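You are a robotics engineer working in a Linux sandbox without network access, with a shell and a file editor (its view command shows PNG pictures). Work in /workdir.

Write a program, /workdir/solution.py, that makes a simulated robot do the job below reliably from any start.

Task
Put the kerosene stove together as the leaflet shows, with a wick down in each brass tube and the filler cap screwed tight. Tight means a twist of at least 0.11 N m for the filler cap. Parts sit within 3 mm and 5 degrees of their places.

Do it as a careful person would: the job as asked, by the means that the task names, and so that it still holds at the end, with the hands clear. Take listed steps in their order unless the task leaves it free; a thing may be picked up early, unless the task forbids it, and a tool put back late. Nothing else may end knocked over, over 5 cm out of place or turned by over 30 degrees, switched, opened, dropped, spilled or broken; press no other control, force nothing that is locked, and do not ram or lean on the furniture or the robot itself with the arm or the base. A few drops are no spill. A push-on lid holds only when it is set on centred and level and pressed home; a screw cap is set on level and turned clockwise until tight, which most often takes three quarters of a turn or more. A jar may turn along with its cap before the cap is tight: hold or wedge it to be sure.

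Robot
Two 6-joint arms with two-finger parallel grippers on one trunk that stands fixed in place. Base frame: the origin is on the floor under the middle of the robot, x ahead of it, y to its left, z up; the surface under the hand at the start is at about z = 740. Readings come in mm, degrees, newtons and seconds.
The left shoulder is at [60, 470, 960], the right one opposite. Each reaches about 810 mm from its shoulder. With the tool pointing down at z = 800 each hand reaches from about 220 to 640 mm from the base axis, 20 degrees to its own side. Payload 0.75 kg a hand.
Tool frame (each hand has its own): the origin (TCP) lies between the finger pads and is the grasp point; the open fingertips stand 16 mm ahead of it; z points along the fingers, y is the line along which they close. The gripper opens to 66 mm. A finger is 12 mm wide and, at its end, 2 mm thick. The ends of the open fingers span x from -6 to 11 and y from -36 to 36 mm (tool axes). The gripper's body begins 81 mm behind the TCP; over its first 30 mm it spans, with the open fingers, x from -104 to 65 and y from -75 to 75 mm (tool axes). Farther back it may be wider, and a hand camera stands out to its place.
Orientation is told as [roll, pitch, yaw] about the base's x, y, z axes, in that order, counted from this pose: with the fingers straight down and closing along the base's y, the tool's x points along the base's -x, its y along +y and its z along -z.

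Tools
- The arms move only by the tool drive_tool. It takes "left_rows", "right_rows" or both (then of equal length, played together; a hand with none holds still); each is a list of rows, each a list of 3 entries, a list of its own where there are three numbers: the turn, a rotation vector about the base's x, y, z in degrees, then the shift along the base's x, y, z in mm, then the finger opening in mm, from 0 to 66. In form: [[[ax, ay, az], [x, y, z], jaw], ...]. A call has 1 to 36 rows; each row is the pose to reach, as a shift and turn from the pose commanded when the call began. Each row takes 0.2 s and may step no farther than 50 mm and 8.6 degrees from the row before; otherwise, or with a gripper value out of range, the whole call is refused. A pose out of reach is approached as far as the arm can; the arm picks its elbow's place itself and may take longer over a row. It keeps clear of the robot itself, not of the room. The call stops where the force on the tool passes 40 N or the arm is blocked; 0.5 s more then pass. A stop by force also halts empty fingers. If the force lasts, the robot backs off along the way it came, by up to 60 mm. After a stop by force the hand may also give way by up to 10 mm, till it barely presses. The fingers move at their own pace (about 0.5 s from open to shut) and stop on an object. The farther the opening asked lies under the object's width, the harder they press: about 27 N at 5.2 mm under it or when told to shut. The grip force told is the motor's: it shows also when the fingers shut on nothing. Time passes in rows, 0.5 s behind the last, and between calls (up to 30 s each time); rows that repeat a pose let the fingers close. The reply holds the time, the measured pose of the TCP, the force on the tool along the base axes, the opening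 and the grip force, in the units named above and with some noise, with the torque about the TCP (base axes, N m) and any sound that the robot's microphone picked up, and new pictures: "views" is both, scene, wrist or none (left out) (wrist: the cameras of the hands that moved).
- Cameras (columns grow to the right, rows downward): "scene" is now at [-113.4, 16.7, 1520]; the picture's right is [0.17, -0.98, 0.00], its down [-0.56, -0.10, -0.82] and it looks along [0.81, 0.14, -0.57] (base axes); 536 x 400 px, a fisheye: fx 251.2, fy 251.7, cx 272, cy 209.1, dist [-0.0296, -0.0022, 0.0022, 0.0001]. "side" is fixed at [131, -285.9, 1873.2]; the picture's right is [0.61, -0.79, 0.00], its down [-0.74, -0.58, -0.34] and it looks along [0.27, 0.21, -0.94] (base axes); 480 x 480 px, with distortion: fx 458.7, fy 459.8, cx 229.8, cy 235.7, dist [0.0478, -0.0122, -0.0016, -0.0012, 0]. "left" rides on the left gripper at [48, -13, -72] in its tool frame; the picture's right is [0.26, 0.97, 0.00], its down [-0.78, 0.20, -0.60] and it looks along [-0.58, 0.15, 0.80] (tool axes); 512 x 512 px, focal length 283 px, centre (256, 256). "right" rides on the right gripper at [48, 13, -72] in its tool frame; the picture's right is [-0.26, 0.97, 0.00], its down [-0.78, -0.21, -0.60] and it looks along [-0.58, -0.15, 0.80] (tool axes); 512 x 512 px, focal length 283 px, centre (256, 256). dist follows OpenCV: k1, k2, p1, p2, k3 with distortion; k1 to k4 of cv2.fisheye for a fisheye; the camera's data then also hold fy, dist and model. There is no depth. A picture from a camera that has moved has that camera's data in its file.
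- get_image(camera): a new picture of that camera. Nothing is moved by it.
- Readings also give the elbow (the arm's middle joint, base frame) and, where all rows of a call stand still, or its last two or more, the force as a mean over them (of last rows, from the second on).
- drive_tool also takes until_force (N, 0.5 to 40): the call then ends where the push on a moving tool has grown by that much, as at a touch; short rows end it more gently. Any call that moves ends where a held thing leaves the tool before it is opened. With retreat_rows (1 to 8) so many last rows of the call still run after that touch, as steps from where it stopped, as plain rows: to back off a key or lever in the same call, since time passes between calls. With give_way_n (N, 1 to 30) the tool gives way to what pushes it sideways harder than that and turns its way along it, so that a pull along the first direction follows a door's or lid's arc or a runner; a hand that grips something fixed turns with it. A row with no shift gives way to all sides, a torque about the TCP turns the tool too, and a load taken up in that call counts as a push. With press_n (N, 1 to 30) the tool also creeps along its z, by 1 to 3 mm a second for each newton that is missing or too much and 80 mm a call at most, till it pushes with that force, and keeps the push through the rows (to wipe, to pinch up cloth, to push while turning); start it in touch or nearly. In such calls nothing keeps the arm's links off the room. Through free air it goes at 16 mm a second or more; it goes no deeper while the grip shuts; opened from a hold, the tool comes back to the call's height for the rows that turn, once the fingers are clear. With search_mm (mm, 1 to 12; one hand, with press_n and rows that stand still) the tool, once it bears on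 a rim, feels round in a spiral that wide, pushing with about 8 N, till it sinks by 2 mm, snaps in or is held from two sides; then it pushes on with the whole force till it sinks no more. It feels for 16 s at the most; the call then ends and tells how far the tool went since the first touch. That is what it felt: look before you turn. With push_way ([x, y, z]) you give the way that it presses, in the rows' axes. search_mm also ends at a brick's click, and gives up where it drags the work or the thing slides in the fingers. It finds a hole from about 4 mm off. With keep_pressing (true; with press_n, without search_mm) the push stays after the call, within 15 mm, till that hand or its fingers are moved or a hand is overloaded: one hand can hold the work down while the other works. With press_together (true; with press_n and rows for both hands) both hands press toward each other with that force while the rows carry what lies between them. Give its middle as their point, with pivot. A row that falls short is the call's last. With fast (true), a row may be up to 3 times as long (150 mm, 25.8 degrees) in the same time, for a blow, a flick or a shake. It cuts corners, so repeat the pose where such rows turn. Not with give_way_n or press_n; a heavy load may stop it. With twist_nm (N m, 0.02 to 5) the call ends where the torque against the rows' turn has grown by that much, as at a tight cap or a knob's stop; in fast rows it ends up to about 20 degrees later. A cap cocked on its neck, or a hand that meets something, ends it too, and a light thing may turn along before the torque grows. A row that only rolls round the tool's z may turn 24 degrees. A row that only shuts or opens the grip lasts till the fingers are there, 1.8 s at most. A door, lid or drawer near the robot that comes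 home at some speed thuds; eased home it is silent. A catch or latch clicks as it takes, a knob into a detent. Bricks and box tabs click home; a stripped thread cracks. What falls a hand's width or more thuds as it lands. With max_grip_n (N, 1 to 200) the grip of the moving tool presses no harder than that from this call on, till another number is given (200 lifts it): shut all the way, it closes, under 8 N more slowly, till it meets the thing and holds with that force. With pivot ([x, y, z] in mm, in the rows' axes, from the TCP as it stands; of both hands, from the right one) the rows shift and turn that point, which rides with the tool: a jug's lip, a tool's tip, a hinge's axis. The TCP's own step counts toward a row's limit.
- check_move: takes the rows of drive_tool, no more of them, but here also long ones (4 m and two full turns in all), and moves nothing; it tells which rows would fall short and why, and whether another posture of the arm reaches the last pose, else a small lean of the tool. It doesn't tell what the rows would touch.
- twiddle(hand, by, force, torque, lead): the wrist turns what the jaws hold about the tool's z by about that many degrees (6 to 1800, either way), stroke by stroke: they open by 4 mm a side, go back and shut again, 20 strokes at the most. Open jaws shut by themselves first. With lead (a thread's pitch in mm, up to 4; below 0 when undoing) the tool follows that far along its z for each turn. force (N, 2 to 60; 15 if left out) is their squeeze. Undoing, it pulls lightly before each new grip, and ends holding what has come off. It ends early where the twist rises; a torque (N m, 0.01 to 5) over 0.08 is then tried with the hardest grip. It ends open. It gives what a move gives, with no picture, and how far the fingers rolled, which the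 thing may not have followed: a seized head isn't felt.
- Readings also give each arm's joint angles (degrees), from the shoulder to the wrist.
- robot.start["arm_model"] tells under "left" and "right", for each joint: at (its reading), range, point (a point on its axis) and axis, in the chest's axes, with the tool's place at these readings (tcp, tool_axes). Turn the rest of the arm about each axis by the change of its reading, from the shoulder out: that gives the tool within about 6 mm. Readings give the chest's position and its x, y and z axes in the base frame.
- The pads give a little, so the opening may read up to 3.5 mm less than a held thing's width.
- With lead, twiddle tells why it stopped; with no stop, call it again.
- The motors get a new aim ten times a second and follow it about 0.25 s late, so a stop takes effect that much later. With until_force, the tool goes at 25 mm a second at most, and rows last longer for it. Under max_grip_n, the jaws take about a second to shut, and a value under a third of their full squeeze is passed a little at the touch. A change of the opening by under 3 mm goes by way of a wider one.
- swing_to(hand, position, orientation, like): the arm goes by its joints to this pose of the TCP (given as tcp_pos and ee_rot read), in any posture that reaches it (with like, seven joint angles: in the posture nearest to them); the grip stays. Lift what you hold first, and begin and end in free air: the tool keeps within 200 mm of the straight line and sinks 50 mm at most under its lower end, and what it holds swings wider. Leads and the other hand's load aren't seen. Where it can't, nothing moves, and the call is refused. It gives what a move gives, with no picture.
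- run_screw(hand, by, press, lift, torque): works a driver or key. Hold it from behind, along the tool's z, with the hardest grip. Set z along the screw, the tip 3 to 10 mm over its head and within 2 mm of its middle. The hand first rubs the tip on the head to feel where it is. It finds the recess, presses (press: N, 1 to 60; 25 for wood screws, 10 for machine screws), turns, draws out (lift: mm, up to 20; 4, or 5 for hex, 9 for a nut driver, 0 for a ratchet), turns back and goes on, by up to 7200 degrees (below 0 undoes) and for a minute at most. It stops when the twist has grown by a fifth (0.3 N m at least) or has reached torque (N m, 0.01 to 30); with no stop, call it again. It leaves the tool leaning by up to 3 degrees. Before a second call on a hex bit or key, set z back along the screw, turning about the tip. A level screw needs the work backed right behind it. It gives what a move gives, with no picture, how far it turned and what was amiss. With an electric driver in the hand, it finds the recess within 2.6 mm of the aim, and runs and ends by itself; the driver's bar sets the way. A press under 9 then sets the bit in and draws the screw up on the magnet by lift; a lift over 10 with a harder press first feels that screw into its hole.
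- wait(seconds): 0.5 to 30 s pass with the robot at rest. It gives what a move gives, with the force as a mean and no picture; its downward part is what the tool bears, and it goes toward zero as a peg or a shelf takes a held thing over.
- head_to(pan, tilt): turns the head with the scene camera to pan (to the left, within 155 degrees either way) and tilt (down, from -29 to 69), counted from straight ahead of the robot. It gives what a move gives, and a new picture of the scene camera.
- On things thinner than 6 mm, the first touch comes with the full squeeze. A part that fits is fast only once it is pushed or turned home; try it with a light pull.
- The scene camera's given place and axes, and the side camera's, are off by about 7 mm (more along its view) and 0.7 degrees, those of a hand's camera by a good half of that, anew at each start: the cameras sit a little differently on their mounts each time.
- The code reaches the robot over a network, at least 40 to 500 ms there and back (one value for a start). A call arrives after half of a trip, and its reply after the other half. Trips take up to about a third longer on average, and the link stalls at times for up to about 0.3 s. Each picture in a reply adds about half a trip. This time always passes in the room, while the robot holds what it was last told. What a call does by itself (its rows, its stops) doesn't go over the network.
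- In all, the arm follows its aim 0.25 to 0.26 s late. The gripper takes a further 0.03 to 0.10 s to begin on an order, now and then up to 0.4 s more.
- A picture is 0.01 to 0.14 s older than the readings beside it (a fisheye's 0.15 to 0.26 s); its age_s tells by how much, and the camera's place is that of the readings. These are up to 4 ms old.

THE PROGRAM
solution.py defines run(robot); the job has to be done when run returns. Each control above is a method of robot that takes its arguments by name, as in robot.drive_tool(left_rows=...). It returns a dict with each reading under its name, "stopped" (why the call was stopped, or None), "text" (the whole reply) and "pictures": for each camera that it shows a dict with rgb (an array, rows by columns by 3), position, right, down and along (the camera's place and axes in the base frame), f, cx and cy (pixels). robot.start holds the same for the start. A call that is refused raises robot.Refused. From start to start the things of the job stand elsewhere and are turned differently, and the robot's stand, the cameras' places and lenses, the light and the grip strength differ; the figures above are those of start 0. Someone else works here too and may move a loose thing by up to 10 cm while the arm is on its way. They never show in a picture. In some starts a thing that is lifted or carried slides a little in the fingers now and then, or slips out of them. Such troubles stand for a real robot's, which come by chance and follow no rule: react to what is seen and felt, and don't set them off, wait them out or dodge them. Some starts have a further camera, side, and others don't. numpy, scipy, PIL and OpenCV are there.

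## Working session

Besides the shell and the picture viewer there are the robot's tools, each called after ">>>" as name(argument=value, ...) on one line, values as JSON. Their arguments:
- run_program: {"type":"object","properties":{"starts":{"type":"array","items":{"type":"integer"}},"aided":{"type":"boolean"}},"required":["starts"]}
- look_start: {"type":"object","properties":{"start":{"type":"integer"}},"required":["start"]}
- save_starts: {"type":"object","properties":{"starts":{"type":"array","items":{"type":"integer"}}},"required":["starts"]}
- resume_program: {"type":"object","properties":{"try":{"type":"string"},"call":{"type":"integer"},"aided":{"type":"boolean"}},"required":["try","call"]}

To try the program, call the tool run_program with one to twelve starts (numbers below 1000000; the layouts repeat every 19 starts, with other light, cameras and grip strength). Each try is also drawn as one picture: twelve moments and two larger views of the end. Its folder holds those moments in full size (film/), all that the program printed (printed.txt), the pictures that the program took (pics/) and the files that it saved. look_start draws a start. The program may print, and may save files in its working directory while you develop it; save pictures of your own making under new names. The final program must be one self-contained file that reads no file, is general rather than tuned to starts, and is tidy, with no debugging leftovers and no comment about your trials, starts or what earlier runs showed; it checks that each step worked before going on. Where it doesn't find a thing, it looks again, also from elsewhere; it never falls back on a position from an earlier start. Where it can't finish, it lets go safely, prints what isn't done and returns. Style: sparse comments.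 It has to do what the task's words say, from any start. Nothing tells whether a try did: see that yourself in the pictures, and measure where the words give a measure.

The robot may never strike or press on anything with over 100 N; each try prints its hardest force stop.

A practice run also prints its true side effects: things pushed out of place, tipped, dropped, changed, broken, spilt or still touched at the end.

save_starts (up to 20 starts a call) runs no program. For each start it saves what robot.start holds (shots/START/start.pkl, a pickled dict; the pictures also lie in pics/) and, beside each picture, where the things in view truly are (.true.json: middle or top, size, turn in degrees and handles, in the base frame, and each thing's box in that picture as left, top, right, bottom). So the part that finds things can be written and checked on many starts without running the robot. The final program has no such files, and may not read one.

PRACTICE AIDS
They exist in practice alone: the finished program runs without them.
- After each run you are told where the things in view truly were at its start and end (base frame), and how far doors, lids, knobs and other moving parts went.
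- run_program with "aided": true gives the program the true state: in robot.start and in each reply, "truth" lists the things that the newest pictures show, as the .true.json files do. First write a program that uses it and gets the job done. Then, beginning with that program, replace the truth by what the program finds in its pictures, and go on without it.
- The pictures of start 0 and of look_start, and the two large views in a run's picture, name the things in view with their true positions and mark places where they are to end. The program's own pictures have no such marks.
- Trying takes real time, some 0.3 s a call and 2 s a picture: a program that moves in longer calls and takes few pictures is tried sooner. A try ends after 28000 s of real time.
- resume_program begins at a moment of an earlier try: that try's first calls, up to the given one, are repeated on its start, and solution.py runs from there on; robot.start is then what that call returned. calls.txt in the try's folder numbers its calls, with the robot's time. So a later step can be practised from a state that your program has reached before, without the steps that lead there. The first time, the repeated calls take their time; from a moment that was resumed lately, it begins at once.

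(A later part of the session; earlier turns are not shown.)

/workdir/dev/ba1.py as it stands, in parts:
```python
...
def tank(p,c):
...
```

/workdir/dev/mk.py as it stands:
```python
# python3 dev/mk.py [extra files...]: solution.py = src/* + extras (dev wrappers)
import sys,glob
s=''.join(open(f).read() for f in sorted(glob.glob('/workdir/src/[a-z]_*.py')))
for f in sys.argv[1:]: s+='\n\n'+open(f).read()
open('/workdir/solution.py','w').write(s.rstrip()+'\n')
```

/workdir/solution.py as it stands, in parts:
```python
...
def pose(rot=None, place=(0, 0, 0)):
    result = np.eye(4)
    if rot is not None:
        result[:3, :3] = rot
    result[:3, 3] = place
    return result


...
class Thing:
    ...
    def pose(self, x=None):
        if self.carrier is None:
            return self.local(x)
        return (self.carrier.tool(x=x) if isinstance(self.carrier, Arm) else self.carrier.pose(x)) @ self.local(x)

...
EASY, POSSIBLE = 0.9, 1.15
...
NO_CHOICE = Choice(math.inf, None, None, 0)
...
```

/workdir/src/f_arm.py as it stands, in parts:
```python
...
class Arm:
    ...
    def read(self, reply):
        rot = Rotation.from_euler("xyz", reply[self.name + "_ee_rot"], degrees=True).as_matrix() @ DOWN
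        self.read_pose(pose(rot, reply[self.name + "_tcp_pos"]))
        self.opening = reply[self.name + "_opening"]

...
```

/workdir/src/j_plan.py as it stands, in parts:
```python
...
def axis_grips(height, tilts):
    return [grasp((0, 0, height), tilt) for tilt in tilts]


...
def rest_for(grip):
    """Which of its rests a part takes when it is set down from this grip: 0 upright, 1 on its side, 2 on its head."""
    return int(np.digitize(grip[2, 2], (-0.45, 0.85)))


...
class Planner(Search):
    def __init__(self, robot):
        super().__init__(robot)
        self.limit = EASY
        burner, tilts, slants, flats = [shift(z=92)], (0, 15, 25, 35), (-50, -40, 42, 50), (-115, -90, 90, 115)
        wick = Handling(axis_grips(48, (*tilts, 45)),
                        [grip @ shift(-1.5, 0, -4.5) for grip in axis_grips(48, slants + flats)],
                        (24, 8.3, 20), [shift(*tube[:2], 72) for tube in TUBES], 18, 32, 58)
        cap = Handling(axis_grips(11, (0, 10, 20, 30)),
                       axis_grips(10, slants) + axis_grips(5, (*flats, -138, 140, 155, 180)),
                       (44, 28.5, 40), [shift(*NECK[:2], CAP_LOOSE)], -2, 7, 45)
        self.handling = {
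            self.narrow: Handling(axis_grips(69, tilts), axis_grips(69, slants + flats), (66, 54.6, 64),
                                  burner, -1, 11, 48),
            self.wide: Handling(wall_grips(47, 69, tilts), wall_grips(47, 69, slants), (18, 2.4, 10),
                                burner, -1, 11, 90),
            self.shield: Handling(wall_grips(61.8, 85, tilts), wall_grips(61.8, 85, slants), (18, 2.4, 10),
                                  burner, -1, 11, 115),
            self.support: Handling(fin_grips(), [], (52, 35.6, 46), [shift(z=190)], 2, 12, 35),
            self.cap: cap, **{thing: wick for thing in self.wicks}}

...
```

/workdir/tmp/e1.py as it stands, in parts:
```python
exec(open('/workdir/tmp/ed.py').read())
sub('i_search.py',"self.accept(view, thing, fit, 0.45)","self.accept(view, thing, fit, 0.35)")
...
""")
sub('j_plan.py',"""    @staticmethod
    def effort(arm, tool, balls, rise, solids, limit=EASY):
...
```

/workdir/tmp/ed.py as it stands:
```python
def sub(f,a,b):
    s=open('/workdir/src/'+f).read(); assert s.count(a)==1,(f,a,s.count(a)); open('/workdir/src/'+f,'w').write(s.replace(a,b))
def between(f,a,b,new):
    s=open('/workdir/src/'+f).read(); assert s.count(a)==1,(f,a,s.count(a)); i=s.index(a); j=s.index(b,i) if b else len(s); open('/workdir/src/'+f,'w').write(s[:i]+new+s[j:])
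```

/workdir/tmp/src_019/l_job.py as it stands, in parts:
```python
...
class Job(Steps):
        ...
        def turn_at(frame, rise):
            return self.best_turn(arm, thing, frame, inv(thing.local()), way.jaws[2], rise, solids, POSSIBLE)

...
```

```bash
cd /workdir && python3 - <<'E'
exec(open('/workdir/tmp/ed.py').read())
sub('j_plan.py','axis_grips(10, slants) + axis_grips(5,','axis_grips(10, (-50, -40, 42)) + axis_grips(5,')
E
(timeout 300 python3 tmp/simlie.py 1,2,3,11 1 inv cap | cut -c1-200 > tmp/sim/l1.txt & timeout 300 python3 tmp/simlie.py 5,8,12 1 inv cap wick | cut -c1-200 > tmp/sim/l2.txt; wait); cat tmp/sim/l1.txt tmp/sim/l2.txt; python3 dev/mk.py dev/trace.py dev/capped.py; awk '$1>=170 && $1<=182' runs/036_start314/calls.txt | tr '\n' ';'
```

```text
1 inv (369,-10) | l140S(304,40)>l50  9s {'there is no room to put the filler cap down': 1} 
1 cap (369,-10) | r50 FAIL
2 inv (277,310) | l140S(319,-100)>r50 FAIL
2 cap (277,310) | l42S(325,-45)> 2s  
3 inv (486,83) | l138S(318,2)>r40S(355,-90)> 4s  
3 cap (486,83) | l115S(369,-38)>r50  10s {'there is no room to put the filler cap down': 1} 
11 inv (326,110) | l140S(349,145)>l50  11s {'there is no room to put the filler cap down': 1} 
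11 cap (326,110) | l50  7s {'there is no room to put the filler cap down': 1} 
5 inv (282,78) | l140S(364,55)>l50  10s {'there is no room to put the filler cap down': 1} 
5 cap (282,78) | r40S(340,-240)> 2s  
5 wick (408,83) | l50  0s  
8 inv (331,49) | l140S(311,7)>r50  9s {'there is no room to put the filler cap down': 1} 
8 cap (331,49) | l90S(317,-2)>l40S(325,45)> 8s  
8 wick (342,77) | l40  1s  
12 inv (326,148) | l140S(288,133)>l40S(340,120)> 6s  
12 cap (326,148) | l90S(324,68)>l40S(340,120)> 10s  
12 wick (350,85) | l50  1s  
170 658.4 s get_image;171 661.0 s drive_tool;172 662.8 s drive_tool;173 664.6 s drive_tool;174 667.1 s drive_tool;175 667.4 s get_image;176 669.6 s drive_tool;177 670.0 s get_image;178 678.4 s drive_tool;179 687.1 s drive_tool;180 687.4 s get_image;181 692.5 s drive_tool;182 692.9 s get_image;
```

```bash
cd /workdir && python3 - <<'E'
exec(open('/workdir/tmp/ed.py').read())
sub('j_plan.py','axis_grips(10, (-50, -40, 42)) + axis_grips(5,','axis_grips(10, slants) + axis_grips(5,')
sub('j_plan.py','(-50, -40, 42, 50)','(-40, 42, 50)')
E
(timeout 400 python3 tmp/simlie.py 1,2,3,11,13,15 1 inv cap wick narrow wide | cut -c1-200 > tmp/sim/l1.txt & timeout 400 python3 tmp/simlie.py 5,8,12,14,16,17 1 inv cap wick narrow shield | cut -c1-200 > tmp/sim/l2.txt; wait); cat tmp/sim/l1.txt tmp/sim/l2.txt; python3 dev/mk.py dev/trace.py dev/capped.py
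```

```text
1 inv (369,-10) | l140S(333,2)>l90S(347,-0)>l40S(340,0)> 11s  
1 cap (369,-10) | r50S(355,-240)> 3s  
1 wick (425,77) | l90S(440,54)>r40  5s  
1 narrow (313,-134) | r40S(325,-285)> 2s  
1 wide (485,264) | l50S(505,300)> 3s  
2 inv (277,310) | l140S(324,-98)>r40S(340,-150)> 6s  
2 cap (277,310) | l42S(325,-45)> 2s  
2 wick (380,71) | find find find find find find find find find  FAIL
2 narrow (380,86) | l90S(304,-36)>l40S(310,60)> 9s  
2 wide (395,388) | l42S(310,-105)> 4s  
3 inv (486,83) | l138S(318,2)>r40S(355,-90)> 5s  
3 cap (486,83) | l115S(324,7)>r40S(355,-90)> 6s  
3 wick (458,45) | l90S(350,-9)>r40  5s  
3 narrow (412,-174) | r90S(391,-165)>r40S(385,-255)> 9s  
3 wide (506,273) | find find find find find find find find find  FAIL
11 inv (326,110) | l140S(329,111)>l40S(325,105)> 7s  
11 cap (326,110) | l90S(309,53)>l40S(325,105)> 10s  
11 wick (398,142) | l90  0s  
11 narrow (336,-186) | r40S(295,-180)> 2s  
11 wide (427,423) | l40S(340,135)> 4s  
13 inv (389,-9) | l140S(369,-38)>r40S(400,-90)> 6s  
13 cap (389,-9) | l42S(415,90)> 2s  
13 wick (496,120) | l90  0s  
13 narrow (442,-164) | r50S(400,75)> 2s  
13 wide (548,331) | l50S(385,360)> 3s  
15 inv (340,-367) | r140S(299,-171)>r42S(310,-210)> 5s  
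15 cap (340,-367) | r42S(310,-210)> 2s  
15 wick (312,29) | l90  1s  
15 narrow (368,-304) | r40S(370,-270)> 2s  
15 wide (432,244) | find find find find find find find find find  FAIL
5 inv (282,78) | l140S(289,85)>l50S(325,45)> 6s  
5 cap (282,78) | r40S(340,-240)> 3s  
5 wick (408,83) | l90  0s  
5 narrow (274,-156) | r40S(310,-180)> 3s  
5 shield (494,136) | find find find find find find find find find  FAIL
8 inv (331,49) | l140S(314,6)>r50S(325,45)> 6s  
8 cap (331,49) | l90S(317,-2)>l40S(325,45)> 8s  
8 wick (342,77) | l40  1s  
8 narrow (302,-114) | l40S(310,45)> 2s  
8 shield (508,182) | l42S(490,195)> 3s  
12 inv (326,148) | l140S(288,133)>l40S(340,120)> 7s  
12 cap (326,148) | l90S(324,68)>l40S(340,120)> 10s  
12 wick (350,85) | l50  1s  
12 narrow (294,-59) | r40S(310,-105)> 3s  
12 shield (468,254) | l40S(505,300)> 3s  
14 inv (282,60) | l140S(321,-189)>r40S(310,-240)> 5s  
14 cap (282,60) | l50S(310,60)> 2s  
14 wick (250,129) | l90  1s  
14 narrow (266,-74) | l40S(295,-120)> 2s  
14 shield (565,115) | find find find find find find find find find  FAIL
16 inv (461,27) | l140S(414,97)>r40S(295,-60)> 5s  
16 cap (461,27) | l40S(295,-60)> 2s  
16 wick (297,189) | l90S(414,83)>l40  5s  
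16 narrow (290,-43) | r50S(310,-225)> 2s  
16 shield (661,78) | l50S(295,240)> 3s  
17 inv (338,-109) | r140S(349,-160)>r40S(325,-120)> 6s  
17 cap (338,-109) | r42S(325,0)> 2s  
17 wick (404,75) | l90  0s  
17 narrow (295,-159) | r40S(325,-225)> 2s  
17 shield (454,117) | r40S(460,135)> 2s  
```

```bash
cd /workdir && python3 - <<'E'
exec(open('/workdir/tmp/ed.py').read())
between('l_job.py','        choice, seat = min(((self.turn_at','        if choice.arm:\n            return self.set_in','''        options = [(self.turn_at(arm, thing, self.tank.pose() @ seat, grip, solids, POSSIBLE), seat)
                   for seat in seats if not rest_for(grip)]
        choice, seat = min(options, key=lambda option: option[0].cost, default=(NO_CHOICE, None))
''')
E
timeout 200 python3 tmp/simlie.py 11,13,15,5,14,17 1 wick | cut -c1-200; python3 dev/mk.py dev/trace.py dev/capped.py; python3 -m py_compile solution.py; (setsid nohup python3 dev/sim2.py 0,1,2,3,4,5,6,7,8,9,10,11,12,13,14,15,16,17,18 2 - shield support cap > tmp/sim/a2.txt 2>&1 &); (setsid nohup python3 dev/sim2.py 0,1,2,3,4,5,6,7,8,9,10,11,12,13,14,15,16,17,18 3 - wide narrow block > tmp/sim/b2.txt 2>&1 &)
```

```text
11 wick (398,142) | l90S(268,135)>l40  6s  
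13 wick (496,120) | l90S(388,105)>l40  4s  
15 wick (312,29) | l90S(316,-17)>l50  4s  
5 wick (408,83) | l90S(335,9)>r40  6s  
14 wick (250,129) | l90S(300,-117)>r40  5s  
17 wick (404,75) | l90S(367,30)>l40  5s  
```

>>> resume_program(try="035_start314", call=65)

```text
start 314: the program ran to its end; ended at 1286 s after 355 calls; force stops 0; side effects: none; picture: runs/037_start314/film.png
truly, at the start (base frame, mm): stove tank middle [525.0, -80.0, 841.0], turned -90.0 degrees; stove wick middle [349.0, 178.0, 774.0], turned -89.0 degrees; stove wick middle [349.0, 142.0, 774.0], turned -89.0 degrees; stove wick middle [350.0, 106.0, 774.0], turned -89.0 degrees; stove wick middle [389.0, 178.0, 774.0], turned -89.0 degrees; stove wick middle [389.0, 142.0, 774.0], turned -89.0 degrees; stove wick middle [390.0, 106.0, 774.0], turned -89.0 degrees; narrow pierced sleeve middle [323.0, -315.0, 776.0], turned 147.0 degrees; wide pierced sleeve middle [404.0, 299.0, 778.0], turned 52.0 degrees; heat shield middle [610.0, 125.0, 786.0], turned -90.0 degrees; pan support middle [488.0, -349.0, 751.0], turned -172.0 degrees; filler cap middle [463.0, 105.0, 748.0], turned 120.0 degrees; wick block middle [369.0, 142.0, 753.0], turned -89.0 degrees; tube cap middle [394.0, 486.0, 755.0], turned -90.0 degrees
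truly, at the end (base frame, mm): stove tank middle [522.0, -81.0, 841.0], turned -90.0 degrees; stove wick middle [343.0, 181.0, 774.0], turned -86.0 degrees; stove wick middle [345.0, 145.0, 774.0], turned -89.0 degrees; stove wick middle [345.0, 109.0, 774.0], turned -88.0 degrees; stove wick middle [383.0, 183.0, 774.0], turned -86.0 degrees; stove wick middle [385.0, 146.0, 774.0], turned -90.0 degrees; stove wick middle [386.0, 110.0, 774.0], turned -89.0 degrees; narrow pierced sleeve middle [323.0, -315.0, 776.0], turned 147.0 degrees; wide pierced sleeve middle [404.0, 299.0, 778.0], turned 52.0 degrees; heat shield middle [610.0, 125.0, 786.0], turned -90.0 degrees; pan support middle [488.0, -349.0, 751.0], turned -172.0 degrees; filler cap middle [430.0, -80.0, 807.0], turned 97.0 degrees; wick block middle [364.0, 146.0, 753.0], turned -89.0 degrees; steaming tube middle [505.0, 560.0, 802.0], turned -90.0 degrees; tube cap middle [394.0, 486.0, 755.0], turned -90.0 degrees; tube cap middle [382.0, 578.0, 755.0], turned -90.0 degrees
Trouble: the filler cap is the other way round
Trouble: the filler cap is out of reach
Trouble: the filler cap is not where it was
Trouble: the filler cap is not where it was
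Trouble: the filler cap is the other way round
Trouble: the filler cap is out of reach
Trouble: the filler cap is the other way round
Traceback (most recent call last):
  File "solution.py", line 1915, in run
    try: W.work()
         ~~~~~~^^
  File "solution.py", line 1815, in work
    self.persist(steps[0][1])
    ~~~~~~~~~~~~^^^^^^^^^^^^^
  File "solution.py", line 1787, in persist
    if step():
       ~~~~^^
  File "solution.py", line 1933, in _a
    if things is W.wicks: raise TimeoutError('enough')
                          ^^^^^^^^^^^^^^^^^^^^^^^^^^^^
TimeoutError: enough
```

```bash
cd /workdir; tail -n 30 tmp/sim/a2.txt; echo ----; tail -n 30 tmp/sim/b2.txt; pgrep -af sim2.py; ls runs | tail -5; wc -l src/*.py
```

```text
bash: line 21: setsid: command not found
----
bash: line 21: setsid: command not found
035_start316
035_start317
035_start318
036_start314
037_start314
  139 src/a_geom.py
  282 src/b_edges.py
   78 src/c_shapes.py
   70 src/d_hand.py
   52 src/e_filter.py
  158 src/f_arm.py
  168 src/g_world.py
  129 src/h_motion.py
  167 src/i_search.py
  218 src/j_plan.py
  209 src/k_steps.py
  152 src/l_job.py
 1822 total
```

```bash
cd /workdir; grep -n -E "FAIL|Traceback" tmp/sim/a2.txt tmp/sim/b2.txt; cat runs/037_start314/printed.txt | tail -40; cat dev/mk.py
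```

```text
Trouble: the filler cap is the other way round
Trouble: the filler cap is out of reach
Trouble: the filler cap is not where it was
Trouble: the filler cap is not where it was
Trouble: the filler cap is the other way round
Trouble: the filler cap is out of reach
Trouble: the filler cap is the other way round
Traceback (most recent call last):
  File "solution.py", line 1915, in run
    try: W.work()
         ~~~~~~^^
  File "solution.py", line 1815, in work
    self.persist(steps[0][1])
    ~~~~~~~~~~~~^^^^^^^^^^^^^
  File "solution.py", line 1787, in persist
    if step():
       ~~~~^^
  File "solution.py", line 1933, in _a
    if things is W.wicks: raise TimeoutError('enough')
                          ^^^^^^^^^^^^^^^^^^^^^^^^^^^^
TimeoutError: enough

# python3 dev/mk.py [extra files...]: solution.py = src/* + extras (dev wrappers)
import sys,glob
s=''.join(open(f).read() for f in sorted(glob.glob('/workdir/src/[a-z]_*.py')))
for f in sys.argv[1:]: s+='\n\n'+open(f).read()
open('/workdir/solution.py','w').write(s.rstrip()+'\n')
```

```bash
cd /workdir; nproc; cat dev/sim2.py | head -120; ls tmp/sim
```

```text
2
exec(open('/workdir/dev/lib.py').read())
import os; sys.path.insert(0,'/workdir/dev'); import lay
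def D(c): return '%s%.0f'%(c.arm.name[0],180-lean(c.grip))
def follow(a,path,*x,**k): a.q=path[-1]; a.opening=a.opening if a.jaw==0 else a.jaw
Arm.follow=follow
def set_jaw(a,o): a.jaw=o; a.opening=o or 14.5
Arm.set_jaw=set_jaw
class Sim(Job):
    o=''
    def holds(W,arm,th): return True
    def look(W,*a): pass
    def gauge(W,*a): pass
    def view(W,arm): return None
    def bore_shows(W,*a): return False
    def take(W,th,c):
        W.o+=D(c); Job.take(W,th,c); c.arm.opening=W.handling[th].jaws[1]
    def check_seat(W,th,base,seat,arm=None):
        th.put(base,seat); W.seated[th]=seat; W.limit=EASY; W.tried.clear(); W.o+=' '
    def set_aside(W,arm,spot): W.o+='S(%.0f,%.0f)>'%tuple(spot[:2,3]); Job.set_aside(W,arm,spot)
    def screw(W,c,l): W.o+='(%s/%d) '%(D(c),l); W.reach_down(c.arm,lambda:W.cap_frame()@spin(c.angle)@c.grip,40,W.tank); W.let_go(c.arm,40)
    def tow(W,seat,*arms):
        p=W.tank.place; r=Job.tow(W,seat,*arms)
        if r: W.o+='TOW(%.0f,%.0f) '%tuple(W.tank.place[:2])
        return r
    def recognize(W,v,th,f): th.known=True; return True
    def find(W,th,ov=None):
        W.o+='find '
        for a in W.arms: W.park(a)
        th.known=True
    def survey(W):
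        W.corner = np.min([(x - r, y - r) for x, y, r, _, _, _ in W.bodies()], 0)
        for a in W.arms: a.q=a.joints(pointing((330,-a.side*520,1080),0,10))
        return True
    def withdraw(W): pass
    def persist(W,step): W.o+='| '; Job.persist(W,step)
def setup(n,seed=None,which=None,calib=1.):
    W=Sim(FakeRobot(n)); W.robot.Refused=KeyError; tr={NAMES[k]:truepose(t) for k,t in lay.truth(n).items() if k in NAMES}
    rng=np.random.default_rng(seed)
    for a in W.arms: W.belief.x[a.errors]=calib*rng.normal(size=18)*np.sqrt(np.diag(W.belief.cov)[a.errors])
    for k,T in tr.items(): getattr(W,k).stand(T,1)
    W.fence()
    if which:
        th=getattr(W,which); T=th.pose()
        for _ in range(200):
            F=shift(*polar(rng.uniform(50,100),rng.uniform(0,360)))@T@spin(rng.uniform(-20,20))
            if room_for(th,F,W.bodies(th)+list(W.bounds.values()))>8 and F[0,3]>240: th.stand(F,1); break
    return W
def go(W):
    import io,contextlib
    t=time.time()
    with contextlib.redirect_stdout(io.StringIO()) as b: W.work()
    L=b.getvalue().strip().split('\n'); c=collections.Counter(l[9:] for l in L[:-1])
    return '%s %.0fs %s %s'%(W.o,time.time()-t,dict(c) or '','' if 'together' in L[-1] else 'FAIL')
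if __name__=='__main__':
    for n in map(int,sys.argv[1].split(',')):
        for which in (sys.argv[3:] or [None]):
            which=None if which=='-' else which
            W=setup(n,n*100+len(which or '')+int(sys.argv[2])*10000,which); p=getattr(W,which or 'tank').place
            print('%2d'%n,which or '','(%.0f,%.0f)'%tuple(p[:2]),go(W),flush=True)
a1.txt
a2.txt
b1.txt
b2.txt
l1.txt
l2.txt
```

```bash
cd /workdir; cat src/g_world.py src/h_motion.py
```

```text
# ---------------------------------------------------------------- things and how they are seen

class Thing:
    """A rigid thing whose pose is kept relative to its carrier: the table, a hand, the block or the tank."""

    def __init__(self, name, shape, belief, period=0):
        self.name, self.shape, self.belief, self.period = name, shape, belief, period
        self.state = belief.claim([0] * 6)
        self.carrier, self.offset, self.known, self.heading = None, np.eye(4), False, None
        self.handled, self.socket = False, None

    @property
    def parts(self):
        return [self.state] + (self.carrier.parts if self.carrier else [])

    @property
    def place(self):
        return self.pose()[:3, 3]

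    def local(self, x=None):
        return self.offset @ to_pose((self.belief.x if x is None else x)[self.state])

    @property
    def lying(self):
        return lean(self.pose()) > 40

    def middle(self, frame):
        return apply(frame, (0, 0, self.shape.height / 2))

    def pose(self, x=None):
        if self.carrier is None:
            return self.local(x)
        return (self.carrier.tool(x=x) if isinstance(self.carrier, Arm) else self.carrier.pose(x)) @ self.local(x)

    def put(self, carrier, offset, sigmas=(0,) * 6):
        self.carrier, self.offset, self.known = carrier, offset, True
        self.belief.fade(self.state, 0, sigmas)

    def stand(self, frame, doubt, turned=5):
        self.put(None, shift(frame[0, 3], frame[1, 3], TABLE) @ spin(bearing(frame[:3, 0])),
                 (0.02, 0.02, turned if self.period else 0.02, doubt, doubt, 0.1))

    def doubt(self, spread):
        self.offset = self.local()
        self.belief.x[self.state] = 0
        self.belief.cov[self.state, self.state] += spread

    def leeway(self, tilt, turned, across, up):
        """A spread of the thing's pose that is given in the table's axes."""
        rot = np.kron(np.eye(2), self.pose()[:3, :3])
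        return rot.T @ play(tilt, tilt, turned if self.period or self.lying else 0, across, across, up) @ rot

    def nudge(self, distance):
        """Allows for the thing having been pushed along the table by about that much."""
        self.doubt(self.leeway(0, distance / 2, distance, 0))

    def sliding(self, angle):
        """The play of a held thing that swivels by about that much between the pads, and slides a little."""
        moves = shift(*PAD) @ pose(turn(1, 1)) @ shift(*-PAD), shift(x=0.5), shift(z=0.5)
        moves = np.array([to_vector(inv(self.local()) @ move @ self.local()) for move in moves])
        return angle ** 2 * (moves.T @ moves + play(1, 1, self.period > 0, 0.5, 0.5, 0.5) / 30)


class View:
    """A picture together with the uncertain pose of the camera that took it."""

    def __init__(self, data, arm=None, error=None):
        self.picture, self.arm, self.error = Picture(data), arm, error
        if arm:
            arm.read_pose(self.picture.camera @ inv(camera_mount(arm.side)))
            self.q = arm.q
            cover_hand(self.picture, inv(arm.camera()), arm.opening)

    def camera(self, x):
        if self.arm:
            return self.arm.tool(self.q, x) @ self.arm.camera(x)
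        return self.picture.camera @ to_pose(x[self.error])

    def model(self, thing):
        """The thing's pose in the camera's frame as a function of the state, and the states that matter."""
        if self.arm and thing.carrier is self.arm:
            return lambda x: inv(self.arm.camera(x)) @ thing.local(x), [self.arm.mount, thing.state]
        own = self.arm.parts if self.arm else [self.error]
        return lambda x: inv(self.camera(x)) @ thing.pose(x), own + thing.parts


class World:
    def __init__(self, robot):
        self.robot, self.belief = robot, Filter()
        self.arms = [Arm(robot, name, self.belief) for name in ("right", "left")]
        self.head_error = self.belief.claim([0.5, 0.5, 0.5, 4, 4, 7])
        self.tank = Thing("tank", tank_shape(), self.belief, 120)
        self.block = Thing("wick block", block_shape(), self.belief, 180)
        self.cap = Thing("filler cap", cap_shape(), self.belief)
        self.narrow = Thing("narrow sleeve", narrow_shape(), self.belief)
        self.wide = Thing("wide sleeve", wide_shape(), self.belief)
        self.shield = Thing("heat shield", shield_shape(), self.belief)
        self.support = Thing("pan support", support_shape(), self.belief, 120)
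        self.wicks = [Thing("wick", wick_shape(), self.belief) for _ in HOLES]
        for wick, hole in zip(self.wicks, HOLES):
            wick.put(self.block, shift(hole[0], hole[1], 6), (0.3, 0.3, 0, 0.2, 0.2, 0.1))
        self.things = [self.tank, self.shield, self.block, self.support, self.wide, self.narrow, self.cap] + self.wicks

    def present(self):
        return [thing for thing in self.things if thing.known and getattr(thing.carrier, "known", True)]

    def guess(self, view, thing):
        """Where a thing, with all that it carries, is expected in a picture."""
        back, shape, screens = view.camera(self.belief.x), thing.shape, []
        for other in self.present():
            if other is not thing and other.carrier is not thing:
                screens.append((inv(other.pose()) @ back, other.shape.solids))
        for other in self.things:
            if other.known and other.carrier is thing:
                shape = shape.carrying(other.local(), other.shape)
        frame, spread = self.belief.expect(*view.model(thing))
        signed = thing.carrier is None or thing in self.wicks and thing.carrier not in self.arms
        return Fit(view.picture, shape, frame, spread, signed, screens)

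    def match(self, view, thing, least=0.4):
        """Looks for a thing near where it is expected and learns from it; None if it is out of sight."""
        guess = self.guess(view, thing)
        return self.accept(view, thing, best_fit(guess), least) if len(guess.visible()) >= 12 else None

    def accept(self, view, thing, fit, least):
        if fit.score < least or fit.surprise() > 30:
            return False
        self.belief.update(*view.model(thing), fit)
        thing.heading = bearing(thing.pose()[:3, 0])
        return True

    def weigh(self, thing, trials):
        """Tries several (offset, spread, views, handicap) and keeps the one that explains its pictures best."""
        belief, outcomes = self.belief, []
        before = belief.x, belief.cov
        for offset, spread, views, handicap in trials:
            belief.x, belief.cov = copy.deepcopy(before)
            thing.offset = offset
            thing.doubt(spread)
            for view in views:
                self.match(view, thing, 0.3)
            fits = [self.guess(view, thing).refine((2, 2)) for view in views]
            outcomes.append((sum(map(Fit.merit, fits)) - handicap, fits, offset, belief.x, belief.cov))
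        _, fits, thing.offset, belief.x, belief.cov = max(outcomes, key=first)
        return fits

    def other(self, arm):
        return self.arms[arm is self.arms[0]]

    def view(self, arm):
        view, other = View(self.robot.get_image(camera=arm.name)["pictures"][arm.name], arm), self.other(arm)
        frame = inv(view.camera(self.belief.x)) @ other.tool()
        if frame[2, 3] > 100:
            cover_hand(view.picture, frame, other.opening, HAND_BOXES)
        return view

    def calibrate_mount(self, views):
        """Finds how the camera sits on the hand from the open fingers, which stay sharp in a mean picture."""
        arm, picture = views[0].arm, copy.copy(views[0].picture)
        picture.log, picture.slopes = np.mean([view.picture.log for view in views], 0), {}
        picture.free = np.pad(np.ones(np.subtract(picture.free.shape, 8), np.uint8), 4)
        model = (lambda x: inv(arm.camera(x)), [arm.mount])
        fit = best_fit(Fit(picture, finger_shape(arm.opening), *self.belief.expect(*model), True), reach=3.6)
        if fit.score > 0.45:
            self.belief.update(*model, fit)
        return fit.score > 0.45


# ---------------------------------------------------------------- moving among the things

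CLUTTER = 130  # no way across the table goes lower than this, as not all that stands there is known


class Trouble(Exception):
    """A step did not work."""


class Lost(Trouble):
    """A search of the whole table was in vain."""


def load_balls(frame, shape):
    points = [(x, y, 0) + polar(r, angle, z) for x, y, r, low, high, _ in shape.body
              for z in (low, high) for angle in range(0, 360, 20 if r > 20 else 90)]
    return np.pad(apply(frame, points), ((0, 0), (0, 1)))


def raised(frame, height):
    return shift(z=max(height - frame[2, 3], 0)) @ frame


def clearance(frame, balls, solids):
    return gap(np.c_[apply(frame, balls[:, :3]), balls[:, 3]], solids)


def room_for(thing, frame, solids):
    """How far a thing standing at this pose would be from the solids."""
    balls = np.array([(x, y, 20, r) for x, y, r, _, _, _ in thing.shape.body])
    return clearance(frame, balls, solids) if len(solids) else math.inf


class Motion(World):
    def __init__(self, robot):
        super().__init__(robot)
        self.bounds, self.edge, self.corner = {}, 0.0, None
        self.tried = collections.Counter()  # things, grips and viewpoints used since the last success

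    def bodies(self, *ignored):
        return [body for thing in self.present() if thing not in ignored and thing.carrier not in (*self.arms, *ignored)
                for body in move_solids(thing.pose(), thing.shape.body)]

    def neighbours(self, thing):
        """What a thing on the table keeps clear of; a loose part's middle stays where the table is sure to be."""
        near, right = self.corner - (25 if thing is self.tank else max(body[2] for body in thing.shape.body))
        brinks = [solid(place, 9000, 0, 2000) for place in ((near - 9000, 0), (400, right - 9000))]
        return [*self.bounds.values(), *brinks, *self.bodies(thing)]

    def obstacles(self, *ignored, floor=-6, crowd=()):
        return np.array([solid(MIDDLE, 3000, 0, TABLE + floor), *self.bounds.values(), *self.bodies(*ignored), *crowd])

    def route(self, arm, goal):
        """The lowest way to a pose that is clear: up, across by the joints, and down. Empty if there is none."""
        crowd = self.other(arm).columns(self.other(arm).q)
        balls, start, solids = hand_balls(arm.side, arm.opening), arm.tool(), self.obstacles(crowd=crowd)
        if arm.held:
            balls = np.vstack([balls, load_balls(arm.held.local(), arm.held.shape)])
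        high = self.obstacles() if norm((goal - start)[:2, 3]) < 80 else self.obstacles(floor=CLUTTER)

        def room(path, among=solids):
            return min(clearance(arm.tool(q), balls, among) for q in path)

        ends, options = min(room([arm.q, arm.joints(goal)]), 8), []
        for height in np.arange(max(start[2, 3], goal[2, 3]), 1200, 20):
            up, down = arm.straight(raised(start, height)), arm.straight(goal, raised(goal, height))
            over = arm.joints(raised(goal, height))
            across = list(np.linspace(up[-1], over, int(np.abs(over - up[-1]).max() / 3) + 2))
            passing = room(across, crowd) - min(room([up[-1], over], crowd), 20)
            options.append((min(room(across, high) - 20, passing, room(up + down) - ends + 2), up + [over] + down))
            if options[-1][0] >= 0:
                break
        spare, path = max(options, key=first)
        return path if spare > -12 else []

    @staticmethod
    def move(arm, path, *how):
        stopped = arm.follow(path, *how) if path else "no clear way"
        if stopped:
            raise Trouble("the %s arm was stopped: %s" % (arm.name, stopped))

    def travel(self, arm, goal):
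        self.park(self.other(arm))
        self.move(arm, self.route(arm, goal))

    def park(self, arm):
        """Takes a hand out of the way, and the other one first if that blocks it."""
        def way_out(hand):
            return self.route(hand, pointing((330, -hand.side * 520, 1080), 0, 10))

        if arm.tool()[1, 3] * arm.side > -490 or arm.tool()[2, 3] < 1050:
            path = way_out(arm)
            if not path:
                self.move(self.other(arm), way_out(self.other(arm)))
            self.move(arm, path or way_out(arm))

    def vantage(self, arm, target, distance, swings, tilts=(0, 12, 24, 36), crowd=()):
        """A pose in reach from which the hand's camera sees a place from that far, or as near as can be."""
        solids, balls = self.obstacles(floor=CLUTTER, crowd=crowd), hand_balls(arm.side, 66)
        for swing, farther, tilt in itertools.product(swings, range(0, 600, 25), tilts):
            tool = pointing((0, 0, 0), bearing(target - arm.shoulder) + swing, tilt)
            sight = tool @ camera_mount(arm.side)
            tool[:3, 3] = target - apply(sight, unit(np.array([0, -0.25, 1])) * (distance + farther))
            if arm.strain(tool) < 0.8 and clearance(tool, balls, solids) > 30:
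                return tool
        raise Trouble("the %s arm cannot look there" % arm.name)

    def watch(self, holder, goal):
        """Brings the free hand to where it sees the held thing from the side as the holder goes down to a pose."""
        arm, thing, options = self.other(holder), holder.held, []
        frame, crowd = goal @ thing.local(), holder.columns(holder.q) + holder.columns(holder.joints(goal))
        focus, bodies = frame[:3, 3] + (0, 0, thing.shape.height / 2 + 15), self.bodies()
        for swing, tilt in itertools.product(range(-45, 46, 15), (35, 20)):
            with contextlib.suppress(Trouble):
                tool = self.vantage(arm, focus, 210 + thing.shape.height / 2, [swing], [tilt], crowd)
                eye = (tool @ arm.camera())[:3, 3]
                rows, shown = thing.shape.outline(apply(inv(frame), eye))
                shade = np.mean([hidden(apply(shift(z=up) @ frame, rows[shown, :3]), eye, bodies) for up in (0, 20)])
                abreast = abs(unit((focus - eye)[:2]) @ goal[:2, 1])
                cost = norm(focus - eye) / 100 + 4 * shade - 3 * abreast - tilt / 60 + self.tried[arm, swing]
                options.append((cost, swing, tool))
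        arm.jaw = 66
        for _, swing, tool in sorted(options, key=first):
            path = self.route(arm, tool)
            if path:
                self.tried[arm, swing] += 1
                return self.move(arm, path)
```

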